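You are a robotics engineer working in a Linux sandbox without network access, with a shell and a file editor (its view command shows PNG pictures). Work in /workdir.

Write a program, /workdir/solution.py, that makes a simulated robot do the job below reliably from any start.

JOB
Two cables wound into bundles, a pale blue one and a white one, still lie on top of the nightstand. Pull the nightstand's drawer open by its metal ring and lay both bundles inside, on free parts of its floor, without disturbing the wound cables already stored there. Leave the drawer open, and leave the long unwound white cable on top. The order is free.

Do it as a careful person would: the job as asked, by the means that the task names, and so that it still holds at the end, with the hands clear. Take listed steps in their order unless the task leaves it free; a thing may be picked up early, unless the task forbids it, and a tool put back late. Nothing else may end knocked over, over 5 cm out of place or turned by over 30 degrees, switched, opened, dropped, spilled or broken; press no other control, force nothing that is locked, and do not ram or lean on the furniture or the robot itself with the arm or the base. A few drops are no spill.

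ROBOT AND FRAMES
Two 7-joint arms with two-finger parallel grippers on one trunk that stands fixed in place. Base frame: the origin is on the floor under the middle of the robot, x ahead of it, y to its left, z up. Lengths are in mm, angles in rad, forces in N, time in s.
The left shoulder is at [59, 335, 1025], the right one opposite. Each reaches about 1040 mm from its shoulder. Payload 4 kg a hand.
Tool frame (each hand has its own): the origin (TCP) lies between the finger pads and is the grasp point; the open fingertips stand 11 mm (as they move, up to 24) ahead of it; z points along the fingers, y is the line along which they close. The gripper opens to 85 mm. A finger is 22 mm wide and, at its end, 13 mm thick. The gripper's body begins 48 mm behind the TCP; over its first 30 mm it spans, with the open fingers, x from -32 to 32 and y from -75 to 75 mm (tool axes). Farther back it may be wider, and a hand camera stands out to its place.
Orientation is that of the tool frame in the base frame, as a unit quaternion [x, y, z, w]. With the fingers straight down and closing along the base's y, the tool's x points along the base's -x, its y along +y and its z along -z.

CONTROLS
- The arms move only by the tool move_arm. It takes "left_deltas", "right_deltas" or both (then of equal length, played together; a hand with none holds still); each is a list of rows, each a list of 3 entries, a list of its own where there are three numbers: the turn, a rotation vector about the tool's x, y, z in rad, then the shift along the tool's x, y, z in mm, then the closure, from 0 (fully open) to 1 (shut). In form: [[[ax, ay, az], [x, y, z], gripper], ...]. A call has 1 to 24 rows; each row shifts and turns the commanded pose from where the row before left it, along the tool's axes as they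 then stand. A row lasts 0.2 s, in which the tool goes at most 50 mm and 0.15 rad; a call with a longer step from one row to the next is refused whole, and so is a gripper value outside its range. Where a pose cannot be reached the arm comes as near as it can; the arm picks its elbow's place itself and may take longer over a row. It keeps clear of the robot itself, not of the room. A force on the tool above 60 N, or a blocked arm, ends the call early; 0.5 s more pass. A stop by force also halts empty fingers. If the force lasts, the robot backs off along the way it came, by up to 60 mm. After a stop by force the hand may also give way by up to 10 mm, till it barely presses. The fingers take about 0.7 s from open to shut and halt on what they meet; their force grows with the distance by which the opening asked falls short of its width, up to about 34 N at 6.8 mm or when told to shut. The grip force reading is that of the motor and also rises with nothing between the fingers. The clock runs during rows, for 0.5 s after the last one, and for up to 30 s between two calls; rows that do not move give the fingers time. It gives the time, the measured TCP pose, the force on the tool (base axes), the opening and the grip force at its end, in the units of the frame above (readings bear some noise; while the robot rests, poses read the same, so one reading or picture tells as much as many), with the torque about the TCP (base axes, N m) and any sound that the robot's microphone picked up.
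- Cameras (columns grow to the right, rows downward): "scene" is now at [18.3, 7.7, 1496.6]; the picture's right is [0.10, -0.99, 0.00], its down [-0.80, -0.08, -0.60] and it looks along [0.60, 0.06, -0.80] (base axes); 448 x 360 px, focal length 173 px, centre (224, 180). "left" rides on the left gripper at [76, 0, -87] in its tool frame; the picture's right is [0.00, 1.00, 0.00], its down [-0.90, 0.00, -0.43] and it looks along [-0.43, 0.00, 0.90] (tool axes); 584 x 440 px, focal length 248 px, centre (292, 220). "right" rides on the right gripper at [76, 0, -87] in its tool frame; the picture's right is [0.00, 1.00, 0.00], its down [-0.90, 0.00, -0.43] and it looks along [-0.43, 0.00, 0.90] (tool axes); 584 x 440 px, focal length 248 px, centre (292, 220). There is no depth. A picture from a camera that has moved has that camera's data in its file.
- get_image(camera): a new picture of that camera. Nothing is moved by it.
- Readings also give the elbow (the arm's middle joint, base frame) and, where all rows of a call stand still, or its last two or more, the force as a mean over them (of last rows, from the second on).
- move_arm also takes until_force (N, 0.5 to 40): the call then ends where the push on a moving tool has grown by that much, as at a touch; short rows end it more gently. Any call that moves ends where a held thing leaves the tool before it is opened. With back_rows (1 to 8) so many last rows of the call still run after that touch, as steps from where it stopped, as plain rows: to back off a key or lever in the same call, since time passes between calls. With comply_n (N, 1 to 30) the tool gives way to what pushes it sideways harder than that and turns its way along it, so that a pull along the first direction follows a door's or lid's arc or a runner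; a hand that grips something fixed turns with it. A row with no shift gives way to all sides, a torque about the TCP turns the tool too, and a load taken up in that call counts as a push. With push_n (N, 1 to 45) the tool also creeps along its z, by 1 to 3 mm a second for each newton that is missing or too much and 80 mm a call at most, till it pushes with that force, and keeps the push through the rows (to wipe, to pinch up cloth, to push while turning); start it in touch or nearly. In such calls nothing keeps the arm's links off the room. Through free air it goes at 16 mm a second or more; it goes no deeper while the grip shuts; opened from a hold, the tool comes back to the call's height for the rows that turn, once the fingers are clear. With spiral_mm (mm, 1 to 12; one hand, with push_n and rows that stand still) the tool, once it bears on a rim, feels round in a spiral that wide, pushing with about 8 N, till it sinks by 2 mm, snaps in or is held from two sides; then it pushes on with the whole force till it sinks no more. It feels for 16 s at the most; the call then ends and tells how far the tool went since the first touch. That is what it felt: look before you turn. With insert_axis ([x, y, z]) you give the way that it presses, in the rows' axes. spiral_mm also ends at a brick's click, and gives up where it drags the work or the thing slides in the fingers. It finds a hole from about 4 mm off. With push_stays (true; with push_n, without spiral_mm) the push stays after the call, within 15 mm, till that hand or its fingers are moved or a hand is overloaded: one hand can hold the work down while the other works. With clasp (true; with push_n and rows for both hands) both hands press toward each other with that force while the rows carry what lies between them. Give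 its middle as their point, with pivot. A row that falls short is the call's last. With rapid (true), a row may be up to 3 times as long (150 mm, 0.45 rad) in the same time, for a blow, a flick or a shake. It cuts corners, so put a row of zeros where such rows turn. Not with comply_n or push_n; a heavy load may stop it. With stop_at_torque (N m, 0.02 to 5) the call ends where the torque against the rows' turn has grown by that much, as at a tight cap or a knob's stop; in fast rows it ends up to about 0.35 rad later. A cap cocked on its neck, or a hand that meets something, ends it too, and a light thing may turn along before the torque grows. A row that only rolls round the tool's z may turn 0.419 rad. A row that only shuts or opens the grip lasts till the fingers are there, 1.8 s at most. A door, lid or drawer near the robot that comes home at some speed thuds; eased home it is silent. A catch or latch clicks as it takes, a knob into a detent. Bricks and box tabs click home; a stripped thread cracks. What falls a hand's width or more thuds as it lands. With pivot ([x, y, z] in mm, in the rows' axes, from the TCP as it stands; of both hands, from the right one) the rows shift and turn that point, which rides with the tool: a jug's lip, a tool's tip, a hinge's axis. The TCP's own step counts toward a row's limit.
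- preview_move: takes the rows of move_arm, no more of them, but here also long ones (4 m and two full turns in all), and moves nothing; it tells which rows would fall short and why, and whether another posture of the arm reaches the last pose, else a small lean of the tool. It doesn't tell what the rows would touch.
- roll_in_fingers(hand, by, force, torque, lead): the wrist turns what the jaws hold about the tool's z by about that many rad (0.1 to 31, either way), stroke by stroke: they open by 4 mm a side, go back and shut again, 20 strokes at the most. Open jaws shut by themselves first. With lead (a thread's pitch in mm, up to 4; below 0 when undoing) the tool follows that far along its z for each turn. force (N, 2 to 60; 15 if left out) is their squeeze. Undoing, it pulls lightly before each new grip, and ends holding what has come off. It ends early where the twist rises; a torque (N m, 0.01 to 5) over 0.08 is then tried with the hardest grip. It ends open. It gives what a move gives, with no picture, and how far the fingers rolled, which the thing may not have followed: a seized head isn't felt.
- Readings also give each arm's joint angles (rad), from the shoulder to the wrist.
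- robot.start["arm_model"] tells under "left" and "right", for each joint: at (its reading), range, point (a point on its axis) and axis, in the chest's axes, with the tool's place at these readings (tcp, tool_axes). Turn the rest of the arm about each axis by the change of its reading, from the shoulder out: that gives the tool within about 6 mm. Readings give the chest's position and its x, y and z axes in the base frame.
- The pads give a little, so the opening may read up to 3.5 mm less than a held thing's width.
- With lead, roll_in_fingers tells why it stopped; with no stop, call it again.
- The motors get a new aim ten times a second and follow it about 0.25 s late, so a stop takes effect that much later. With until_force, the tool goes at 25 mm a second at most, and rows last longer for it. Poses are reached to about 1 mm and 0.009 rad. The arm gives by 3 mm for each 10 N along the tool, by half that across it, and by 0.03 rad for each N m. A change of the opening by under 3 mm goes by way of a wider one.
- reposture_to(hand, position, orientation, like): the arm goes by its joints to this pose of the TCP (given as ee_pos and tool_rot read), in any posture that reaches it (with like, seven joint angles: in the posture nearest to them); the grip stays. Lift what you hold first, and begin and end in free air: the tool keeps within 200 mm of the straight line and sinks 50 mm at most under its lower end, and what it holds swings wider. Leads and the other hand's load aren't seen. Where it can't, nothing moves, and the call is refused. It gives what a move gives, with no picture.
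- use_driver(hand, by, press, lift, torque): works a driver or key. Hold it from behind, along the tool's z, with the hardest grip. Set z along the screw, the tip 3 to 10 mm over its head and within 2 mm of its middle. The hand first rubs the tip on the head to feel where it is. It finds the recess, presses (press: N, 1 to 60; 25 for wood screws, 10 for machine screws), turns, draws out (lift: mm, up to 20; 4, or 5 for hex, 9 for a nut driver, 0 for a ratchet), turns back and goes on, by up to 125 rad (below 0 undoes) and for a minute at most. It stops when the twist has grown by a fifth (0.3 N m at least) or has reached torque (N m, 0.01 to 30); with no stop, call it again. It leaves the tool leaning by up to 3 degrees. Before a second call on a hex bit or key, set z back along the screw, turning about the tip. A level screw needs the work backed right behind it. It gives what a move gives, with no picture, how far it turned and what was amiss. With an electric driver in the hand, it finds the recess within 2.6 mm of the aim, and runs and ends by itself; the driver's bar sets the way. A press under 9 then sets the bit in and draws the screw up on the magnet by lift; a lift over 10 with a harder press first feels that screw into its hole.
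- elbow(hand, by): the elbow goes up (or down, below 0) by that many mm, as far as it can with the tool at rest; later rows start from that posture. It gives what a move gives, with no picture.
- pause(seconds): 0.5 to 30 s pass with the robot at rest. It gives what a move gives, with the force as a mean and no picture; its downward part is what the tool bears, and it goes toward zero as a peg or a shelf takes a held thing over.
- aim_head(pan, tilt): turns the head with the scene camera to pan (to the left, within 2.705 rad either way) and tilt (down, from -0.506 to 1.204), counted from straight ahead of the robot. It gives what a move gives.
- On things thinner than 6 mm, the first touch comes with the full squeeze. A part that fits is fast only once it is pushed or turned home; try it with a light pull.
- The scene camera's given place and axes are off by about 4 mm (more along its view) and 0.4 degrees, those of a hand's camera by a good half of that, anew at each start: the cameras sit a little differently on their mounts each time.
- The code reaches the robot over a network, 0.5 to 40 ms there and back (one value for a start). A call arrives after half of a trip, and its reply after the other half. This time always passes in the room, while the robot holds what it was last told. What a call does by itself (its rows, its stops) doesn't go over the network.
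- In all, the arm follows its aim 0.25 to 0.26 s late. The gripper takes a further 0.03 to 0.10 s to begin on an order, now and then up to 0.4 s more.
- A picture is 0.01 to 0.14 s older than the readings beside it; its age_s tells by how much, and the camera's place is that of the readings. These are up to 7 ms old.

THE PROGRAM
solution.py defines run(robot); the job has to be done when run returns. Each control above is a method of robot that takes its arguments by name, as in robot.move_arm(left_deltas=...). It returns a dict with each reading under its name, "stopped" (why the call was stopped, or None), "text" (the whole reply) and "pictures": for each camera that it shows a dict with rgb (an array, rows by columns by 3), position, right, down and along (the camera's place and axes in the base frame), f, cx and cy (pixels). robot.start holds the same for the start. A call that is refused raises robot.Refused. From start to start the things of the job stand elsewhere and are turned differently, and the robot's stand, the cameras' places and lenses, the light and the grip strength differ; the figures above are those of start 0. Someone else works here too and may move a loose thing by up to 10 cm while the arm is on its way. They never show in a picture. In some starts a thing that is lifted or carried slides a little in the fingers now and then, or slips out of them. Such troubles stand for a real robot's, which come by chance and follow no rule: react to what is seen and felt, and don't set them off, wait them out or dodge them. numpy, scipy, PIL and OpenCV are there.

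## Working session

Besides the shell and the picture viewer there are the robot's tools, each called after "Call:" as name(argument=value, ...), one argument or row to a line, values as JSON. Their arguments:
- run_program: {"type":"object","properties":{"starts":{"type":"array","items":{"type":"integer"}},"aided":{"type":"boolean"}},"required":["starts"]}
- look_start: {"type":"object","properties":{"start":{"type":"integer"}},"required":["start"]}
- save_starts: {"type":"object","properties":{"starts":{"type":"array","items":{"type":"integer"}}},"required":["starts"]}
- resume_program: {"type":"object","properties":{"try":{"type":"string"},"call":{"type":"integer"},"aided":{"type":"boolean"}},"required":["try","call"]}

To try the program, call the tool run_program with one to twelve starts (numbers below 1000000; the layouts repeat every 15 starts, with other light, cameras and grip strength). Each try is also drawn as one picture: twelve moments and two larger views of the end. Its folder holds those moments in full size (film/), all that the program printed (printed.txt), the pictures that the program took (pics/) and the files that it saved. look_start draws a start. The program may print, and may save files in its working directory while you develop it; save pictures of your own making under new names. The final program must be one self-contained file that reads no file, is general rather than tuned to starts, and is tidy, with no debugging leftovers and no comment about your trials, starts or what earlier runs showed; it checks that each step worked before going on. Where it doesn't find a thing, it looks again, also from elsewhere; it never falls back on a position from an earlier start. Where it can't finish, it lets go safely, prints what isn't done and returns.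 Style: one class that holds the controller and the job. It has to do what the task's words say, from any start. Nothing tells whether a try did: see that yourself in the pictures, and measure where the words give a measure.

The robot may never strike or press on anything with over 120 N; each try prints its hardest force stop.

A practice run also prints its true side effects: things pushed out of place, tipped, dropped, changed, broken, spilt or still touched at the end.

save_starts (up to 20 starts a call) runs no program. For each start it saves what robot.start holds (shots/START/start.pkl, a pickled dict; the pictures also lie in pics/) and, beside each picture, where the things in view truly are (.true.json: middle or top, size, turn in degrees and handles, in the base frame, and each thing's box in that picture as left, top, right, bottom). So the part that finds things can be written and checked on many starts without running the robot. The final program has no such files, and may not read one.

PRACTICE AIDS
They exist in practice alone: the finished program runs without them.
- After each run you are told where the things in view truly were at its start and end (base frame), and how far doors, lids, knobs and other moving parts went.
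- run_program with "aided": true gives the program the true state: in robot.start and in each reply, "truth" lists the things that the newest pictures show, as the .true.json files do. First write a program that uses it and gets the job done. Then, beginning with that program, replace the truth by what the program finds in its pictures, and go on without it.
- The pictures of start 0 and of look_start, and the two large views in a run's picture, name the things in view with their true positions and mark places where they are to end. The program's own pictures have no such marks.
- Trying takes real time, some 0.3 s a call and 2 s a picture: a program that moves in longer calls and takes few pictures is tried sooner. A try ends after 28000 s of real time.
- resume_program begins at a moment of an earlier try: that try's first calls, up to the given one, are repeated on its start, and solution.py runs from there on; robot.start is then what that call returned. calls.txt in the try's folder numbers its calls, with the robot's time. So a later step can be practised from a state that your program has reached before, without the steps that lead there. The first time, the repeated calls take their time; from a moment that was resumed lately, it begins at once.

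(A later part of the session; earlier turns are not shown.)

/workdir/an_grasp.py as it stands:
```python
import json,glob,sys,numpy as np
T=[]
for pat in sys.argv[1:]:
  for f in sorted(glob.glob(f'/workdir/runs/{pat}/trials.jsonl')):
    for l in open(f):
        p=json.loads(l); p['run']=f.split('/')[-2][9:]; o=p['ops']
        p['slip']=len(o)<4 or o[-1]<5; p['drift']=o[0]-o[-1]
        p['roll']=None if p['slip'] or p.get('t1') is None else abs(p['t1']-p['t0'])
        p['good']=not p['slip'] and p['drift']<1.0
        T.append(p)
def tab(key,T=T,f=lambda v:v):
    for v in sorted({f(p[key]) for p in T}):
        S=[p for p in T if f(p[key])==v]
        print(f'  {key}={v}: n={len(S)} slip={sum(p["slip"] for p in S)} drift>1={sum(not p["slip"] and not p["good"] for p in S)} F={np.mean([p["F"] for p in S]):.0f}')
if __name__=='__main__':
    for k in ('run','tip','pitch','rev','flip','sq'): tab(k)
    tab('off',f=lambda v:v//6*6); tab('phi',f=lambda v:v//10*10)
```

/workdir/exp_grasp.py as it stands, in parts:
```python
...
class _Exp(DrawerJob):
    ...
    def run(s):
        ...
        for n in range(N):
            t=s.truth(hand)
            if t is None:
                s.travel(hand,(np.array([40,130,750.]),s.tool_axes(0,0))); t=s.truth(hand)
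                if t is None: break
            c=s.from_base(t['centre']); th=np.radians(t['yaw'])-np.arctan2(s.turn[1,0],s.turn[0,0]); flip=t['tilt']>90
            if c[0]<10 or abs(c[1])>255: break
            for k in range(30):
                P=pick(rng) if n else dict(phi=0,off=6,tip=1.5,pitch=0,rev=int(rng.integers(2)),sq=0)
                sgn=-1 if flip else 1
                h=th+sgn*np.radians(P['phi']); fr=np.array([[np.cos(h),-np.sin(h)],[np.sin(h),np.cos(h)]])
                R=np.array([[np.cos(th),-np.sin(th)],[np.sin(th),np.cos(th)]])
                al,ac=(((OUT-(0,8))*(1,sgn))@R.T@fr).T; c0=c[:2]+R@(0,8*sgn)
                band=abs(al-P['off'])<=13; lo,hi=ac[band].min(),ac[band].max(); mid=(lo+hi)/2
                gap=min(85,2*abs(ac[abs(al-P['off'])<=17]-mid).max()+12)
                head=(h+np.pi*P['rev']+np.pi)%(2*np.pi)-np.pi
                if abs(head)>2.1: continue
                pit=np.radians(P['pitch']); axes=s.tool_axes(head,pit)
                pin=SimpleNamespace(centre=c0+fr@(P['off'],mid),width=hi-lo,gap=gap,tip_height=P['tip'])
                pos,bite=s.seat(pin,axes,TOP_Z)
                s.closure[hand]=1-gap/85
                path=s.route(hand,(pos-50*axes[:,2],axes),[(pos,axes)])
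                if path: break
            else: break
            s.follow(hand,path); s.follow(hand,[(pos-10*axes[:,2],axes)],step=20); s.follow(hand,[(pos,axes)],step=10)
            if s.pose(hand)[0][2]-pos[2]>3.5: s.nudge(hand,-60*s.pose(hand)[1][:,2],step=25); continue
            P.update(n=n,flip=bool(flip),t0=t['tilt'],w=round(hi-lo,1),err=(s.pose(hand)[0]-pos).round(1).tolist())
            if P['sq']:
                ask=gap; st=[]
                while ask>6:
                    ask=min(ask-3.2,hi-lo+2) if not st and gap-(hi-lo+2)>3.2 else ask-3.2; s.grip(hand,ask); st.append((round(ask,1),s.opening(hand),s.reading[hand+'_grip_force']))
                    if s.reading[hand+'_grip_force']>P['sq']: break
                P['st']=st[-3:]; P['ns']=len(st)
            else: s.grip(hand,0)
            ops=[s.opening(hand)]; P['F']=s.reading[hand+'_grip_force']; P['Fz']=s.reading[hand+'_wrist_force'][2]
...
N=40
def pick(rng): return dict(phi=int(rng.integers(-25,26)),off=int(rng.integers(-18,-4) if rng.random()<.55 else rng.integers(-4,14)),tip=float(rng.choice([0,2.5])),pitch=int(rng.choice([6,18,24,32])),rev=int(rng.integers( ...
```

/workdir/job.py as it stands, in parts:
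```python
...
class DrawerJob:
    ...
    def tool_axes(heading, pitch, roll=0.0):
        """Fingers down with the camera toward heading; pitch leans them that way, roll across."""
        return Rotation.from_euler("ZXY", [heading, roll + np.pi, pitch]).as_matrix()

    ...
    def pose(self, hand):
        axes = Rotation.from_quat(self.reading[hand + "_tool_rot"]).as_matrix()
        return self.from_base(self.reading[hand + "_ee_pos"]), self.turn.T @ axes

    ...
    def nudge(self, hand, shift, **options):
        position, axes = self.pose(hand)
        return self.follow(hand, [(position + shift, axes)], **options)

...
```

View /workdir/v/a.png

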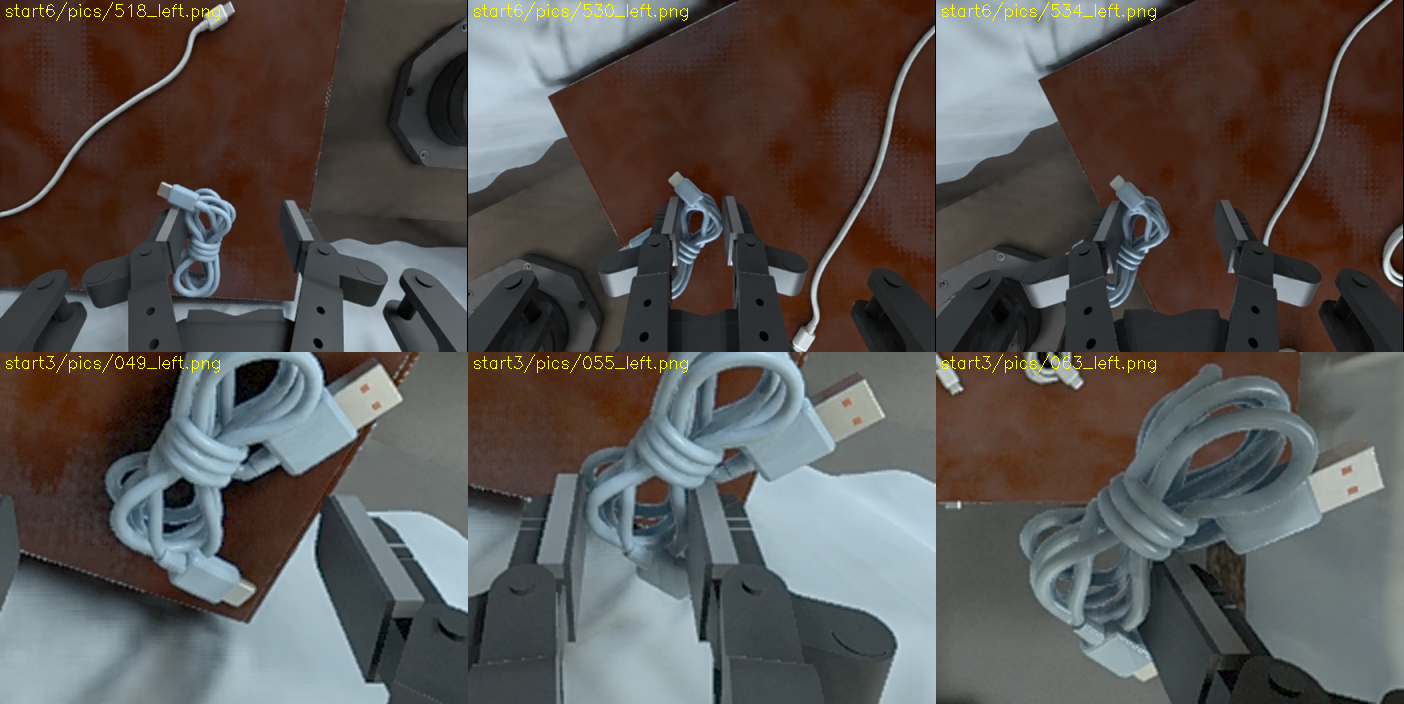

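```bash
cd /workdir && python - <<'E'
import sys; sys.argv=['x','013*','014*']; sys.path.insert(0,'/workdir')
from an_grasp import *
for a,b in zip(T,T[1:]):
    if a['run']==b['run'] and (b['t0']!=10 or b.get('dz',0)<-35 or b['n']!=a['n']+1):
        print(a['run'],a['n'],'sq',a['sq'],'phi',a['phi'],'off',a['off'],'tip',a['tip'],'pit',a['pitch'],'rev',a['rev'],'F',a['F'],a['ops'],a['t0'],a.get('t1'),a.get('dz'),'-> next',b['n'],b['t0'],b.get('dz'))
S=[p for p in T if p['sq']==0 and p['off']+20*np.sin(np.radians(p['phi']))<-2]; print(len(S),'in notch zone, full grip')
E
```

```text
13 11 sq 0 phi 7 off -16 tip -1.0 pit 0 rev 0 F 39.6 [32.8, 32.8, 32.8, 32.8] 10 9 -1.4 -> next 12 8 -69.1
13 12 sq 0 phi -24 off 14 tip -1.0 pit 0 rev 1 F 40.9 [32.6, 32.6, 32.6, 32.6] 8 9 -69.1 -> next 13 9 -53.3
13 13 sq 0 phi -1 off -3 tip 2.5 pit 24 rev 0 F 40.5 [31.8, 31.8, 31.8, 31.8] 9 30 -53.3 -> next 14 30 -91.1
13 14 sq 0 phi 30 off -9 tip 2.5 pit 12 rev 1 F 41.0 [32.0, 32.0, 32.0, 32.0] 30 20 -91.1 -> next 15 21 -78.6
13 15 sq 0 phi 0 off 3 tip -1.0 pit 0 rev 0 F 40.9 [32.0, 32.0, 32.0, 32.0] 21 11 -78.6 -> next 16 11 -57.6
13 16 sq 0 phi -28 off 18 tip -1.0 pit 24 rev 1 F 40.0 [32.0, 32.0, 32.0, 32.0] 11 34 -57.6 -> next 17 35 -61.9
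13 17 sq 0 phi 1 off 7 tip 2.5 pit 12 rev 0 F 40.9 [32.0, 32.0, 32.0, 32.0] 35 24 -61.9 -> next 18 24 -66.7
13 18 sq 0 phi -21 off -9 tip -1.0 pit 24 rev 0 F 40.9 [31.6, 31.6, 31.6, 31.6] 24 37 -66.7 -> next 19 38 -74.2
13 23 sq 0 phi 14 off -15 tip 2.5 pit 0 rev 1 F 41.1 [31.2, 31.2, 31.2, 30.7] 10 7 0.5 -> next 24 7 -76.6
21 22 sq 0 phi 11 off -15 tip 2.5 pit 0 rev 1 F 25.7 [32.8, 32.8, 32.8, 32.8] 10 9 1.1 -> next 23 8 -69.3
21 23 sq 0 phi -21 off -14 tip -1.0 pit 12 rev 1 F 26.2 [32.2, 32.2, 32.2, 32.2] 8 9 -69.3 -> next 24 9 -65.0
21 24 sq 0 phi -26 off 3 tip 2.5 pit 0 rev 1 F 24.8 [32.3, 32.3, 32.3, 32.3] 9 18 -65.0 -> next 25 18 -79.1
21 25 sq 0 phi 14 off 7 tip -1.0 pit 12 rev 0 F 25.9 [31.2, 31.2, 31.2, 31.2] 18 8 -79.1 -> next 26 8 -73.5
28 5 sq 0 phi 6 off -16 tip 2.5 pit 0 rev 0 F 23.6 [32.6, 32.6, 32.6, 32.6] 10 10 0.8 -> next 6 10 -66.3
28 6 sq 0 phi 29 off 21 tip -1.0 pit 12 rev 0 F 23.8 [32.8, 32.8, 32.8, 32.8] 10 23 -66.3 -> next 7 23 -59.7
28 7 sq 0 phi -17 off 15 tip 2.5 pit 24 rev 0 F 23.3 [32.9, 32.9, 32.9, 32.9] 23 34 -59.7 -> next 8 35 -83.3
28 8 sq 0 phi 12 off -16 tip -1.0 pit 24 rev 1 F 23.7 [32.7, 32.7, 32.7, 32.7] 35 35 -83.3 -> next 9 36 -85.7
28 9 sq 0 phi -9 off 9 tip 2.5 pit 12 rev 0 F 24.1 [32.8, 32.8, 32.8, 32.8] 36 27 -85.7 -> next 10 27 -62.1
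28 10 sq 0 phi -25 off -7 tip 2.5 pit 24 rev 0 F 23.1 [31.6, 31.6, 31.6, 31.6] 27 36 -62.1 -> next 11 37 -69.0
28 22 sq 0 phi 15 off -13 tip 2.5 pit 0 rev 0 F 22.5 [31.8, 31.8, 31.8, 31.8] 10 9 0.1 -> next 23 9 -68.5
28 23 sq 0 phi -16 off 9 tip -1.0 pit 0 rev 1 F 23.9 [32.1, 32.1, 32.1, 32.1] 9 10 -68.5 -> next 24 10 -55.0
28 24 sq 0 phi 17 off -6 tip 2.5 pit 24 rev 0 F 24.1 [31.8, 31.8, 31.8, 31.8] 10 31 -55.0 -> next 25 32 -69.1
28 25 sq 0 phi 18 off 20 tip -1.0 pit 12 rev 0 F 23.8 [32.6, 32.6, 32.6, 32.6] 32 22 -69.1 -> next 26 22 -67.0
28 26 sq 0 phi 15 off -16 tip -1.0 pit 12 rev 0 F 24.0 [32.5, 32.5, 32.5, 32.5] 22 22 -67.0 -> next 27 23 -68.8
28 27 sq 0 phi -15 off 16 tip 2.5 pit 0 rev 1 F 23.7 [31.9, 31.9, 31.9, 31.9] 23 14 -68.8 -> next 28 14 -57.3
28 28 sq 0 phi -25 off 22 tip -1.0 pit 24 rev 0 F 22.9 [31.6, 31.6, 31.6, 31.6] 14 37 -57.3 -> next 29 37 -61.0
43 8 sq 0 phi 22 off -14 tip 2.5 pit 12 rev 0 F 33.8 [32.8, 30.1, 30.1, 30.1] 10 15 2.1 -> next 9 16 -75.3
43 9 sq 0 phi -10 off -9 tip -1.0 pit 0 rev 1 F 33.5 [32.1, 32.1, 32.1, 32.1] 16 10 -75.3 -> next 10 11 -60.0
43 32 sq 0 phi 10 off -12 tip -1.0 pit 24 rev 1 F 34.5 [30.8, 30.8, 30.8, 30.1] 10 4 -3.1 -> next 33 4 -60.7
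6 14 sq 0 phi 22 off -13 tip -1.0 pit 0 rev 1 F 36.2 [32.0, 32.0, 32.0, 32.0] 10 10 -3.0 -> next 15 10 -63.9
6 15 sq 0 phi -8 off 0 tip 2.5 pit 0 rev 1 F 37.9 [31.9, 31.9, 31.9, 31.9] 10 10 -63.9 -> next 16 11 -65.9
6 16 sq 0 phi 9 off 15 tip 2.5 pit 12 rev 1 F 37.7 [29.0, 29.0, 29.0, 29.0] 11 9 -65.9 -> next 17 9 -91.9
6 17 sq 0 phi 20 off 0 tip -1.0 pit 12 rev 1 F 36.2 [29.0, 29.0, 29.0, 29.0] 9 8 -91.9 -> next 18 8 -92.1
6 30 sq 0 phi 15 off -10 tip -1.0 pit 12 rev 1 F 37.9 [31.8, 31.1, 31.1, 31.1] 10 5 -2.7 -> next 31 4 -68.0
6 31 sq 0 phi -23 off -1 tip 2.5 pit 24 rev 0 F 37.3 [31.0, 31.0, 31.0, 31.0] 4 9 -68.0 -> next 32 9 -70.8
6 32 sq 0 phi 10 off -12 tip 2.5 pit 12 rev 0 F 38.1 [31.3, 30.5, 30.5, 30.5] 9 5 -70.8 -> next 33 4 -67.8
6 33 sq 0 phi 4 off -2 tip -1.0 pit 12 rev 1 F 38.1 [31.1, 30.9, 30.9, 30.9] 4 4 -67.8 -> next 34 5 -64.2
6 34 sq 0 phi -26 off 9 tip 2.5 pit 24 rev 0 F 38.2 [28.4, 28.4, 28.4, 28.4] 5 7 -64.2 -> next 35 8 None
103 1 sq 0 phi 16 off -6 tip 2.5 pit 32 rev 0 F 44.2 [27.4, 27.4, 27.4, 27.4] 10 6 -1.8 -> next 3 10 -3.0
13 17 sq 0 phi 21 off -16 tip 2.5 pit 6 rev 1 F 40.6 [31.0, 31.0, 31.0, 31.0] 10 7 -0.3 -> next 18 7 -82.4
13 18 sq 0 phi 12 off -13 tip 0.0 pit 6 rev 0 F 40.8 [31.4, 31.4, 31.4, 31.4] 7 9 -82.4 -> next 19 9 -65.0
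13 19 sq 6 phi 13 off 12 tip 2.5 pit 24 rev 1 F 11.7 [28.6, 28.6, 28.6, 28.6] 9 9 -65.0 -> next 20 9 -87.4
13 34 sq 0 phi -14 off -12 tip 2.5 pit 32 rev 0 F 40.4 [50.7, 50.7, 50.7, 50.7] 10 10 0.9 -> next 37 10 -1.7
13 38 sq 6 phi 13 off -18 tip 2.5 pit 6 rev 0 F 8.9 [32.4, 32.4, 32.4, 32.4] 10 10 0.6 -> next 39 10 -59.2
14 13 sq 0 phi 18 off -17 tip 2.5 pit 24 rev 1 F 20.0 [30.4, 30.4, 30.4, 30.4] 10 8 -1.4 -> next 14 8 -61.4
14 14 sq 6 phi -3 off 7 tip 2.5 pit 24 rev 1 F 9.4 [30.8, 30.8, 30.8, 30.8] 8 9 -61.4 -> next 15 9 -60.1
14 25 sq 6 phi 10 off -12 tip 2.5 pit 24 rev 1 F 10.6 [31.4, 31.4, 31.4, 31.4] 10 9 1.1 -> next 26 9 -64.2
6 17 sq 6 phi 25 off -14 tip 2.5 pit 6 rev 0 F 13.0 [32.2, 32.2, 32.2, 32.2] 10 11 2.0 -> next 19 22 -67.8
6 19 sq 0 phi 6 off -10 tip 2.5 pit 24 rev 1 F 38.0 [31.7, 31.7, 31.7, 31.7] 22 30 -67.8 -> next 20 30 -66.7
6 20 sq 6 phi 4 off 7 tip 2.5 pit 6 rev 0 F 7.3 [31.4, 31.4, 31.4, 31.4] 30 13 -66.7 -> next 21 14 -67.0
6 21 sq 0 phi -16 off -10 tip 0.0 pit 6 rev 0 F 38.1 [31.1, 31.1, 31.1, 31.1] 14 14 -67.0 -> next 22 16 -71.9
115 in notch zone, full grip
```

```bash
cd /workdir && python - <<'E'
s=open('exp_grasp.py').read()
s=s.replace("P=pick(rng) if n else dict(phi=0,off=6,tip=1.5,pitch=0,rev=int(rng.integers(2)),sq=0)","P=pick(rng); P['stuck']=t['centre'][2]>545\n                if not n: P.update(pitch=0,roll_=0)")
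s=s.replace("axes=s.tool_axes(head,pit)","axes=s.tool_axes(head,pit,np.radians(P['roll_']))")
s=s.replace("fr@(P['off'],mid),","fr@(P['off'],mid+P['ey']),")
s=s.replace("<=17]-mid).max()+12)","<=19]-mid).max()+16)")
s=s.replace("""            if s.pose(hand)[0][2]-pos[2]>3.5: s.nudge(hand,-60*s.pose(hand)[1][:,2],step=25); continue
""","")
s=s[:s.index('N=40')]+"""N=44
def pick(rng):
    fam=str(rng.choice(['long','plug','waist'],p=[.42,.36,.22]))
    phi,off={'long':(rng.integers(55,126),rng.integers(-8,9)),'plug':(rng.integers(-40,1),rng.integers(9,25)),'waist':(rng.integers(-40,-9),rng.integers(-6,8))}[fam]
    return dict(fam=fam,phi=int(phi),off=int(off),ey=round(rng.normal()*2,1),tip=float(rng.choice([-1.5,0.5])),pitch=int(rng.choice([0,12,20,28])),roll_=int(rng.choice([0,0,-5,5])),rev=int(rng.integers(2)),sq=0)
"""
open('exp_grasp.py','w').write(s)
E
cat job.py exp_grasp.py > solution.py
```

```text
(no output)
```

Call:
run_program(
  starts=[103,13,43,6,28,14],
  aided=true,
)

```text
start 103: the program ran to its end; ended at 783 s after 591 calls; force stops 1, the hardest at 60 N; side effects: none; picture: runs/016_start103/film.png
truly, at the start (base frame, mm): nightstand drawer middle [850.0, 51.0, 419.0], slid to 0.0 (shut 0.0, open 300.0); wound cable middle [697.0, 169.0, 529.0], turned -10.0 degrees; wound cable middle [714.0, -28.0, 534.0], turned -123.0 degrees; nightstand drawer ring middle [658.0, 51.0, 435.0], turned to 0.0 degrees (shut 0.0, open 100.0); handset middle [514.0, -527.0, 606.0], turned -90.0 degrees
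truly, at the end (base frame, mm): nightstand drawer middle [850.0, 51.0, 419.0], slid to 0.0 (shut 0.0, open 300.0); wound cable middle [756.0, 181.0, 529.0], turned 91.0 degrees; wound cable middle [714.0, -28.0, 534.0], turned -123.0 degrees; small plug middle [763.0, 43.0, 523.0], turned 115.0 degrees; nightstand drawer ring middle [658.0, 51.0, 435.0], turned to 0.0 degrees (shut 0.0, open 100.0); charging cable middle [949.0, 76.0, 523.0]; handset middle [514.0, -527.0, 606.0], turned -90.0 degrees; star key middle [473.0, -584.0, 585.0], slid to -0.0 (shut 0.0, open 2.0); seven key middle [497.0, -584.0, 585.0], slid to -0.0 (shut 0.0, open 2.0); four key middle [521.0, -584.0, 585.0], slid to -0.0 (shut 0.0, open 2.0); telephone middle [515.0, -575.0, 571.0], turned -90.0 degrees; one key middle [545.0, -584.0, 585.0], slid to -0.0 (shut 0.0, open 2.0); zero key middle [473.0, -606.0, 585.0], slid to -0.0 (shut 0.0, open 2.0); eight key middle [497.0, -606.0, 585.0], slid to -0.0 (shut 0.0, open 2.0); five key middle [521.0, -606.0, 585.0], slid to -0.0 (shut 0.0, open 2.0); two key middle [545.0, -606.0, 585.0], slid to -0.0 (shut 0.0, open 2.0)
truly, parts that move: nightstand drawer slides from 0 (shut) to 300 (open) mm: 0 at the start, 0 to 0 on the way, 0 at the end; nightstand drawer ring turns from 0 (shut) to 100 (open) degrees: 0 at the start, 0 to 0 on the way, 0 at the end; room light switch turns from -4 (shut) to 4 (open) degrees: 4.5 at the start, 4.5 to 4.5 on the way, 4.5 at the end; hall light switch turns from -4 (shut) to 4 (open) degrees: 4.5 at the start, 4.5 to 4.5 on the way, 4.5 at the end; please clean switch turns from -4 (shut) to 4 (open) degrees: -4.5 at the start, -4.5 to -4.5 on the way, -4.5 at the end; do not disturb switch turns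 from -4 (shut) to 4 (open) degrees: -4.5 at the start, -4.5 to -4.5 on the way, -4.5 at the end; star key slides from 0 (shut) to 2 (open) mm: -0 at the start, -0 to -0 on the way, -0 at the end; seven key slides from 0 (shut) to 2 (open) mm: -0 at the start, -0 to -0 on the way, -0 at the end
trials 43

start 13: the program ran to its end; ended at 839 s after 617 calls; force stops 0; side effects: none; picture: runs/016_start13/film.png
truly, at the start (base frame, mm): nightstand drawer middle [850.0, 50.0, 419.0], slid to 0.0 (shut 0.0, open 300.0); wound cable middle [697.0, 169.0, 529.0], turned -10.0 degrees; wound cable middle [714.0, -28.0, 534.0], turned -123.0 degrees; handset middle [514.0, -527.0, 606.0], turned -90.0 degrees; nightstand drawer ring middle [658.0, 50.0, 435.0], turned to 0.0 degrees (shut 0.0, open 100.0); telephone middle [515.0, -575.0, 571.0], turned -90.0 degrees; wide plug middle [883.0, -82.0, 524.0], turned -171.0 degrees; telephone line middle [819.0, -429.0, 544.0]
truly, at the end (base frame, mm): nightstand drawer middle [850.0, 50.0, 419.0], slid to 0.0 (shut 0.0, open 300.0); wound cable middle [750.0, 174.0, 529.0], turned 88.0 degrees; wound cable middle [714.0, -28.0, 534.0], turned -123.0 degrees; small plug middle [768.0, 53.0, 523.0], turned 123.0 degrees; nightstand drawer ring middle [658.0, 50.0, 435.0], turned to 0.0 degrees (shut 0.0, open 100.0); charging cable middle [950.0, 79.0, 523.0]; handset middle [514.0, -527.0, 606.0], turned -90.0 degrees; star key middle [473.0, -584.0, 585.0], slid to -0.0 (shut 0.0, open 2.0); seven key middle [497.0, -584.0, 585.0], slid to -0.0 (shut 0.0, open 2.0); four key middle [521.0, -584.0, 585.0], slid to -0.0 (shut 0.0, open 2.0); telephone middle [515.0, -575.0, 571.0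], turned -90.0 degrees; one key middle [545.0, -584.0, 585.0], slid to -0.0 (shut 0.0, open 2.0); zero key middle [473.0, -606.0, 585.0], slid to -0.0 (shut 0.0, open 2.0); eight key middle [497.0, -606.0, 585.0], slid to -0.0 (shut 0.0, open 2.0); five key middle [521.0, -606.0, 585.0], slid to -0.0 (shut 0.0, open 2.0); two key middle [545.0, -606.0, 585.0], slid to -0.0 (shut 0.0, open 2.0)
truly, parts that move: nightstand drawer slides from 0 (shut) to 300 (open) mm: 0 at the start, 0 to 0 on the way, 0 at the end; nightstand drawer ring turns from 0 (shut) to 100 (open) degrees: 0 at the start, 0 to 0 on the way, 0 at the end; room light switch turns from -4 (shut) to 4 (open) degrees: 4.5 at the start, 4.5 to 4.5 on the way, 4.5 at the end; hall light switch turns from -4 (shut) to 4 (open) degrees: 4.5 at the start, 4.5 to 4.5 on the way, 4.5 at the end; please clean switch turns from -4 (shut) to 4 (open) degrees: -4.5 at the start, -4.5 to -4.5 on the way, -4.5 at the end; do not disturb switch turns from -4 (shut) to 4 (open) degrees: -4.5 at the start, -4.5 to -4.5 on the way, -4.5 at the end; star key slides from 0 (shut) to 2 (open) mm: -0 at the start, -0 to -0 on the way, -0 at the end; seven key slides from 0 (shut) to 2 (open) mm: -0 at the start, -0 to -0 on the way, -0 at the end
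trials 43

start 43: the program ran to its end; ended at 818 s after 630 calls; force stops 1, the hardest at 60 N; side effects: none; picture: runs/016_start43/film.png
truly, at the start (base frame, mm): nightstand drawer middle [850.0, 50.0, 419.0], slid to 0.0 (shut 0.0, open 300.0); wound cable middle [697.0, 169.0, 529.0], turned -10.0 degrees; wound cable middle [714.0, -28.0, 534.0], turned -123.0 degrees; handset middle [514.0, -527.0, 606.0], turned -90.0 degrees
truly, at the end (base frame, mm): nightstand drawer middle [850.0, 50.0, 419.0], slid to 0.0 (shut 0.0, open 300.0); wound cable middle [745.0, 190.0, 529.0], turned -51.0 degrees; wound cable middle [714.0, -28.0, 534.0], turned -123.0 degrees; small plug middle [768.0, 53.0, 523.0], turned 123.0 degrees; nightstand drawer ring middle [658.0, 50.0, 435.0], turned to 0.0 degrees (shut 0.0, open 100.0); charging cable middle [950.0, 79.0, 523.0]; handset middle [514.0, -527.0, 606.0], turned -90.0 degrees; star key middle [473.0, -584.0, 585.0], slid to -0.0 (shut 0.0, open 2.0); seven key middle [497.0, -584.0, 585.0], slid to -0.0 (shut 0.0, open 2.0); four key middle [521.0, -584.0, 585.0], slid to -0.0 (shut 0.0, open 2.0); telephone middle [515.0, -575.0, 571.0], turned -90.0 degrees; one key middle [545.0, -584.0, 585.0], slid to -0.0 (shut 0.0, open 2.0); zero key middle [473.0, -606.0, 585.0], slid to -0.0 (shut 0.0, open 2.0); eight key middle [497.0, -606.0, 585.0], slid to -0.0 (shut 0.0, open 2.0); five key middle [521.0, -606.0, 585.0], slid to -0.0 (shut 0.0, open 2.0); two key middle [545.0, -606.0, 585.0], slid to -0.0 (shut 0.0, open 2.0)
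truly, parts that move: nightstand drawer slides from 0 (shut) to 300 (open) mm: 0 at the start, 0 to 0 on the way, 0 at the end; nightstand drawer ring turns from 0 (shut) to 100 (open) degrees: 0 at the start, 0 to 0 on the way, 0 at the end; room light switch turns from -4 (shut) to 4 (open) degrees: 4.5 at the start, 4.5 to 4.5 on the way, 4.5 at the end; hall light switch turns from -4 (shut) to 4 (open) degrees: 4.5 at the start, 4.5 to 4.5 on the way, 4.5 at the end; wall bed lamp switch turns from -4 (shut) to 4 (open) degrees: -4.5 at the start, -4.5 to -4.5 on the way, -4.5 at the end; window bed lamp switch turns from -4 (shut) to 4 (open) degrees: -4.5 at the start, -4.5 to -4.5 on the way, -4.5 at the end; please clean switch turns from -4 (shut) to 4 (open) degrees: -4.5 at the start, -4.5 to -4.5 on the way, -4.5 at the end; night light switch turns from -4 (shut) to 4 (open) degrees: -4.5 at the start, -4.5 to -4.5 on the way, -4.5 at the end
trials 43

start 6: the program ran to its end; ended at 808 s after 628 calls; force stops 0; side effects: none; picture: runs/016_start6/film.png
truly, at the start (base frame, mm): nightstand drawer middle [850.0, 50.0, 419.0], slid to 0.0 (shut 0.0, open 300.0); wound cable middle [724.0, 252.0, 529.0], turned -85.0 degrees; wound cable middle [735.0, -47.0, 534.0], turned -143.0 degrees; nightstand drawer ring middle [658.0, 50.0, 435.0], turned to 0.0 degrees (shut 0.0, open 100.0); wide plug middle [883.0, -82.0, 524.0], turned -171.0 degrees; handset middle [514.0, -527.0, 606.0], turned -90.0 degrees
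truly, at the end (base frame, mm): nightstand drawer middle [850.0, 50.0, 419.0], slid to 0.0 (shut 0.0, open 300.0); wound cable middle [751.0, 179.0, 529.0], turned -92.0 degrees; wound cable middle [735.0, -47.0, 534.0], turned -143.0 degrees; small plug middle [768.0, 53.0, 523.0], turned 123.0 degrees; nightstand drawer ring middle [658.0, 50.0, 435.0], turned to 0.0 degrees (shut 0.0, open 100.0); charging cable middle [950.0, 79.0, 523.0]; wide plug middle [883.0, -82.0, 524.0], turned -171.0 degrees; handset middle [514.0, -527.0, 606.0], turned -90.0 degrees; star key middle [473.0, -584.0, 585.0], slid to -0.0 (shut 0.0, open 2.0); seven key middle [497.0, -584.0, 585.0], slid to -0.0 (shut 0.0, open 2.0); four key middle [521.0, -584.0, 585.0], slid to -0.0 (shut 0.0, open 2.0); telephone middle [515.0, -575.0, 571.0], turned -90.0 degrees; one key middle [545.0, -584.0, 585.0], slid to -0.0 (shut 0.0, open 2.0); zero key middle [473.0, -606.0, 585.0], slid to -0.0 (shut 0.0, open 2.0); eight key middle [497.0, -606.0, 585.0], slid to -0.0 (shut 0.0, open 2.0); five key middle [521.0, -606.0, 585.0], slid to -0.0 (shut 0.0, open 2.0)
truly, parts that move: nightstand drawer slides from 0 (shut) to 300 (open) mm: 0 at the start, 0 to 0 on the way, 0 at the end; nightstand drawer ring turns from 0 (shut) to 100 (open) degrees: 0 at the start, 0 to 0 on the way, 0 at the end; room light switch turns from -4 (shut) to 4 (open) degrees: 4.5 at the start, 4.5 to 4.5 on the way, 4.5 at the end; hall light switch turns from -4 (shut) to 4 (open) degrees: 4.5 at the start, 4.5 to 4.5 on the way, 4.5 at the end; wall bed lamp switch turns from -4 (shut) to 4 (open) degrees: -4.5 at the start, -4.5 to -4.5 on the way, -4.5 at the end; window bed lamp switch turns from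 -4 (shut) to 4 (open) degrees: -4.5 at the start, -4.5 to -4.5 on the way, -4.5 at the end; please clean switch turns from -4 (shut) to 4 (open) degrees: -4.5 at the start, -4.5 to -4.5 on the way, -4.5 at the end; do not disturb switch turns from -4 (shut) to 4 (open) degrees: -4.5 at the start, -4.5 to -4.5 on the way, -4.5 at the end
trials 43

start 28: the program ran to its end; ended at 826 s after 635 calls; force stops 0; side effects: none; picture: runs/016_start28/film.png
truly, at the start (base frame, mm): nightstand drawer middle [850.0, 50.0, 419.0], slid to 0.0 (shut 0.0, open 300.0); wound cable middle [697.0, 169.0, 529.0], turned -10.0 degrees; wound cable middle [714.0, -28.0, 534.0], turned -123.0 degrees; handset middle [514.0, -527.0, 606.0], turned -90.0 degrees; small plug middle [768.0, 53.0, 523.0], turned 123.0 degrees; nightstand drawer ring middle [658.0, 50.0, 435.0], turned to 0.0 degrees (shut 0.0, open 100.0); telephone middle [515.0, -575.0, 571.0], turned -90.0 degrees; wide plug middle [883.0, -82.0, 524.0], turned -171.0 degrees
truly, at the end (base frame, mm): nightstand drawer middle [850.0, 50.0, 419.0], slid to 0.0 (shut 0.0, open 300.0); wound cable middle [745.0, 175.0, 529.0], turned -109.0 degrees; wound cable middle [714.0, -28.0, 534.0], turned -123.0 degrees; nightstand drawer ring middle [658.0, 50.0, 435.0], turned to 0.0 degrees (shut 0.0, open 100.0); charging cable middle [950.0, 79.0, 523.0]; handset middle [514.0, -527.0, 606.0], turned -90.0 degrees; star key middle [473.0, -584.0, 585.0], slid to -0.0 (shut 0.0, open 2.0); seven key middle [497.0, -584.0, 585.0], slid to -0.0 (shut 0.0, open 2.0); four key middle [521.0, -584.0, 585.0], slid to -0.0 (shut 0.0, open 2.0); telephone middle [515.0, -575.0, 571.0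], turned -90.0 degrees; one key middle [545.0, -584.0, 585.0], slid to -0.0 (shut 0.0, open 2.0); zero key middle [473.0, -606.0, 585.0], slid to -0.0 (shut 0.0, open 2.0); eight key middle [497.0, -606.0, 585.0], slid to -0.0 (shut 0.0, open 2.0); five key middle [521.0, -606.0, 585.0], slid to -0.0 (shut 0.0, open 2.0); two key middle [545.0, -606.0, 585.0], slid to -0.0 (shut 0.0, open 2.0); hash key middle [473.0, -628.0, 585.0], slid to -0.0 (shut 0.0, open 2.0)
truly, parts that move: nightstand drawer slides from 0 (shut) to 300 (open) mm: 0 at the start, 0 to 0 on the way, 0 at the end; nightstand drawer ring turns from 0 (shut) to 100 (open) degrees: 0 at the start, 0 to 0 on the way, 0 at the end; room light switch turns from -4 (shut) to 4 (open) degrees: 4.5 at the start, 4.5 to 4.5 on the way, 4.5 at the end; hall light switch turns from -4 (shut) to 4 (open) degrees: 4.5 at the start, 4.5 to 4.5 on the way, 4.5 at the end; please clean switch turns from -4 (shut) to 4 (open) degrees: -4.5 at the start, -4.5 to -4.5 on the way, -4.5 at the end; do not disturb switch turns from -4 (shut) to 4 (open) degrees: -4.5 at the start, -4.5 to -4.5 on the way, -4.5 at the end; star key slides from 0 (shut) to 2 (open) mm: -0 at the start, -0 to -0 on the way, -0 at the end; seven key slides from 0 (shut) to 2 (open) mm: -0 at the start, -0 to -0 on the way, -0 at the end
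trials 43

start 14: the program ran to its end; ended at 788 s after 570 calls; force stops 0; side effects: none; picture: runs/016_start14/film.png
truly, at the start (base frame, mm): nightstand drawer middle [671.0, 602.0, 419.0], slid to 0.0 (shut 0.0, open 300.0); wound cable middle [500.0, 578.0, 529.0], turned -160.0 degrees; wound cable middle [673.0, 508.0, 534.0], turned -148.0 degrees; small plug middle [611.0, 546.0, 523.0], turned 168.0 degrees; nightstand drawer ring middle [535.0, 466.0, 435.0], turned to 0.0 degrees (shut 0.0, open 100.0); handset cord middle [711.0, -255.0, 559.0]; handset middle [842.0, -44.0, 606.0], turned -45.0 degrees; wide plug middle [788.0, 531.0, 524.0], turned -126.0 degrees; charging cable middle [721.0, 693.0, 523.0]
truly, at the end (base frame, mm): nightstand drawer middle [671.0, 602.0, 419.0], slid to 0.0 (shut 0.0, open 300.0); wound cable middle [511.0, 626.0, 529.0], turned 123.0 degrees; wound cable middle [673.0, 508.0, 534.0], turned -148.0 degrees; small plug middle [611.0, 546.0, 523.0], turned 168.0 degrees; charging cable middle [721.0, 693.0, 523.0]; do not disturb switch middle [755.0, 859.0, 788.0], turned to -4.5 degrees (shut -4.0, open 4.0); please clean switch middle [777.0, 837.0, 788.0], turned to -4.5 degrees (shut -4.0, open 4.0); handset cord middle [711.0, -255.0, 559.0]; hall light switch middle [816.0, 798.0, 787.0], turned to 4.5 degrees (shut -4.0, open 4.0); room light switch middle [838.0, 776.0, 787.0], turned to 4.5 degrees (shut -4.0, open 4.0); wall bed lamp switch middle [875.0, 739.0, 789.0], turned to -4.5 degrees (shut -4.0, open 4.0); window bed lamp switch middle [890.0, 725.0, 789.0], turned to -4.5 degrees (shut -4.0, open 4.0)
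truly, parts that move: nightstand drawer slides from 0 (shut) to 300 (open) mm: 0 at the start, 0 to 0 on the way, 0 at the end; nightstand drawer ring turns from 0 (shut) to 100 (open) degrees: 0 at the start, 0 to 0 on the way, 0 at the end; wall bed lamp switch turns from -4 (shut) to 4 (open) degrees: -4.5 at the start, -4.5 to -4.5 on the way, -4.5 at the end; window bed lamp switch turns from -4 (shut) to 4 (open) degrees: -4.5 at the start, -4.5 to -4.5 on the way, -4.5 at the end; night light switch turns from -4 (shut) to 4 (open) degrees: -4.5 at the start, -4.5 to -4.5 on the way, -4.5 at the end; do not disturb switch turns from -4 (shut) to 4 (open) degrees: -4.5 at the start, -4.5 to -4.5 on the way, -4.5 at the end; please clean switch turns from -4 (shut) to 4 (open) degrees: -4.5 at the start, -4.5 to -4.5 on the way, -4.5 at the end; hall light switch turns from -4 (shut) to 4 (open) degrees: 4.5 at the start, 4.5 to 4.5 on the way, 4.5 at the end
trials 43
```

```bash
cd /workdir && cat > an3.py <<'E'
from an_grasp import *
for a,b in zip(T,T[1:]+[None]): a['jam']=bool(b and b['run']==a['run'] and b['stuck'] and not a['stuck'])
U=[p for p in T if not p['stuck']]
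for fam in sorted({p['fam'] for p in U}):
    S=[p for p in U if p['fam']==fam]; print(fam,len(S),'slip',sum(p['slip'] for p in S),'drift',sum(not p['slip'] and not p['good'] for p in S),'jam',sum(p['jam'] for p in S))
    for p in sorted(S,key=lambda p:p['phi']):
        if not p['good'] or p['jam'] or (p['roll'] or 0)>12: print('  ',p['run'],p['n'],'phi',p['phi'],'off',p['off'],'ey',p['ey'],'tip',p['tip'],'pit',p['pitch'],'rl',p['roll_'],'rev',p['rev'],'w',p['w'],'ez',p['err'][2],'F',p['F'],'Fz',p['Fz'],p['ops'],p.get('t1'),p.get('dz'),'JAM'*p['jam'],'FLIP'*p['flip'])
E
python an3.py '016*'
```

```text
long 120 slip 4 drift 8 jam 0
   103 3 phi 63 off -6 ey -0.6 tip 0.5 pit 0 rl -5 rev 0 w 74.7 ez -0.7 F 43.3 Fz 7.0 [62.6, 62.6, 9.6, 0.0] None None  
   28 34 phi 64 off -8 ey -2.5 tip -1.5 pit 0 rl -5 rev 0 w 74.6 ez 1.2 F 23.2 Fz 10.4 [59.0, 11.9, 11.9, 11.9] 7 -21.9  
   14 18 phi 73 off -4 ey -2.3 tip 0.5 pit 28 rl 5 rev 1 w 74.5 ez -0.1 F 20.1 Fz 4.2 [64.8, 64.3, 62.8, 62.8] 9 -3.6  
   103 37 phi 77 off 2 ey 1.0 tip 0.5 pit 0 rl 5 rev 0 w 71.2 ez -0.7 F 41.9 Fz 3.3 [65.1, 63.6, 63.6, 63.6] 9 -2.5  
   6 39 phi 79 off 2 ey -2.1 tip -1.5 pit 28 rl 5 rev 0 w 71.4 ez 1.0 F 37.2 Fz 4.6 [64.6, 64.0, 64.0, 63.4] 10 -5.7  
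   28 31 phi 87 off 8 ey -0.9 tip 0.5 pit 20 rl 5 rev 0 w 71.9 ez -0.6 F 23.7 Fz 3.1 [67.0, 65.2, 64.9, 64.9] 11 -4.2  
   103 12 phi 89 off 6 ey 0.2 tip -1.5 pit 20 rl 0 rev 0 w 72.6 ez 0.6 F 35.1 Fz 11.2 [0.0, 0.0] None None  
   43 40 phi 99 off -6 ey 0.1 tip -1.5 pit 28 rl 5 rev 0 w 78.8 ez 0.4 F 33.1 Fz 7.2 [65.2, 63.6, 63.6, 63.6] 11 -7.9  
   103 16 phi 105 off 2 ey 1.4 tip 0.5 pit 28 rl 0 rev 0 w 79.2 ez -1.0 F 42.8 Fz 6.3 [64.5, 0.0] None None  
   14 42 phi 110 off 4 ey -0.9 tip 0.5 pit 28 rl 5 rev 1 w 80.7 ez -0.3 F 19.5 Fz 6.4 [64.1, 0.2] None None  
   13 32 phi 114 off -8 ey -3.8 tip 0.5 pit 28 rl 5 rev 0 w 82.7 ez -1.3 F 40.2 Fz 8.4 [39.5, 34.2, 34.2, 34.2] 10 -7.3  
   43 13 phi 120 off 1 ey -1.1 tip -1.5 pit 12 rl -5 rev 0 w 82.5 ez 0.5 F 33.6 Fz 4.0 [82.3, 82.3, 80.9, 80.9] 5 -2.2  
plug 92 slip 6 drift 7 jam 0
   43 43 phi -39 off 13 ey 2.2 tip 0.5 pit 28 rl 5 rev 1 w 47.2 ez -0.6 F 34.1 Fz 11.1 [27.9, 0.0] None None  
   43 26 phi -35 off 22 ey -0.1 tip 0.5 pit 28 rl 0 rev 1 w 47.2 ez 0.6 F 33.4 Fz 14.6 [29.4, 29.4, 18.6, 18.6] 53 -19.4  
   14 36 phi -34 off 21 ey -2.0 tip 0.5 pit 12 rl -5 rev 0 w 47.2 ez 1.3 F 18.6 Fz 11.6 [32.0, 30.1, 30.1, 30.1] 22 -9.2  
   28 8 phi -34 off 12 ey -0.8 tip 0.5 pit 28 rl 5 rev 1 w 47.2 ez 0.8 F 22.7 Fz 2.3 [45.8, 0.2] None None  
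   103 22 phi -32 off 23 ey 1.6 tip 0.5 pit 28 rl 5 rev 0 w 47.1 ez 0.6 F 42.9 Fz 0.5 [47.3, 47.3, 46.2, 46.2] 6 0.9  
   103 31 phi -27 off 16 ey -0.6 tip 0.5 pit 20 rl 5 rev 0 w 46.6 ez 7.3 F 34.2 Fz 5.9 [0.0, 0.0] None None  
   14 6 phi -14 off 10 ey -4.1 tip 0.5 pit 20 rl 0 rev 0 w 45.1 ez 0.9 F 18.4 Fz 5.2 [41.7, 0.0] None None  
   103 5 phi -12 off 16 ey -0.8 tip -1.5 pit 28 rl 5 rev 0 w 47.2 ez -0.4 F 41.8 Fz 3.7 [44.2, 0.0] None None  
   13 27 phi -9 off 15 ey 2.0 tip -1.5 pit 20 rl 0 rev 0 w 47.3 ez -1.4 F 37.3 Fz 5.6 [44.9, 28.9, 28.9, 28.9] 23 -12.8  
   14 38 phi -9 off 15 ey 1.2 tip 0.5 pit 20 rl 5 rev 0 w 47.3 ez -0.3 F 19.8 Fz 5.5 [44.0, 18.0, 0.0] None None  
   103 1 phi -7 off 9 ey 0.2 tip 0.5 pit 0 rl 0 rev 0 w 44.9 ez 1.5 F 42.5 Fz 2.6 [37.1, 28.7, 28.7, 28.7] 22 -0.6  
   103 40 phi -3 off 9 ey -2.7 tip 0.5 pit 28 rl -5 rev 0 w 45.2 ez -0.8 F 44.3 Fz 11.6 [21.5, 18.7, 17.8, 17.8] 45 -13.4  
   28 9 phi -2 off 11 ey 0.5 tip -1.5 pit 20 rl 0 rev 0 w 46.8 ez -0.5 F 23.4 Fz 10.4 [38.2, 28.8, 28.8, 28.8] 27 -10.5  
waist 52 slip 7 drift 4 jam 0
   103 21 phi -38 off 0 ey -1.2 tip -1.5 pit 20 rl 5 rev 0 w 77.6 ez -0.9 F 44.0 Fz 3.1 [26.4, 0.1] None None  
   103 20 phi -36 off 2 ey 2.1 tip -1.5 pit 20 rl 5 rev 0 w 76.1 ez -0.1 F 43.6 Fz 15.4 [24.5, 0.0] None None  
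   13 42 phi -34 off 2 ey -2.2 tip 0.5 pit 28 rl 0 rev 1 w 73.8 ez -0.2 F 37.8 Fz 8.5 [42.9, 0.1] None None  
   103 39 phi -31 off 7 ey -1.5 tip 0.5 pit 0 rl 0 rev 0 w 47.0 ez -1.2 F 43.3 Fz 1.9 [45.2, 45.2, 44.1, 44.1] 13 -0.5  
   13 11 phi -31 off 0 ey -3.7 tip -1.5 pit 28 rl 0 rev 1 w 69.7 ez -1.7 F 39.6 Fz 12.4 [39.8, 17.8, 17.3, 17.3] 25 -23.3  
   103 26 phi -28 off 7 ey -0.3 tip 0.5 pit 20 rl 5 rev 0 w 46.7 ez 8.9 F 33.5 Fz 6.6 [0.0, 0.0] None None  
   103 42 phi -26 off 5 ey 4.3 tip 0.5 pit 0 rl 0 rev 1 w 45.5 ez -0.6 F 43.6 Fz 2.8 [45.3, 45.3, 44.0, 44.0] 13 0.2  
   103 36 phi -18 off 3 ey 0.4 tip -1.5 pit 12 rl -5 rev 0 w 42.6 ez -0.2 F 43.9 Fz 6.2 [24.6, 0.0] None None  
   14 19 phi -15 off 5 ey 2.0 tip -1.5 pit 20 rl 0 rev 0 w 43.2 ez 1.2 F 19.7 Fz 2.6 [42.5, 0.1] None None  
   43 10 phi -14 off -2 ey -3.8 tip 0.5 pit 20 rl 5 rev 0 w 39.4 ez 0.6 F 0.1 Fz 5.4 [1.4, 0.0] None None  
   103 19 phi -13 off 1 ey -0.3 tip -1.5 pit 12 rl 0 rev 1 w 41.7 ez -1.5 F 42.3 Fz 5.5 [37.4, 29.4, 29.4, 29.4] 10 -4.0  
```

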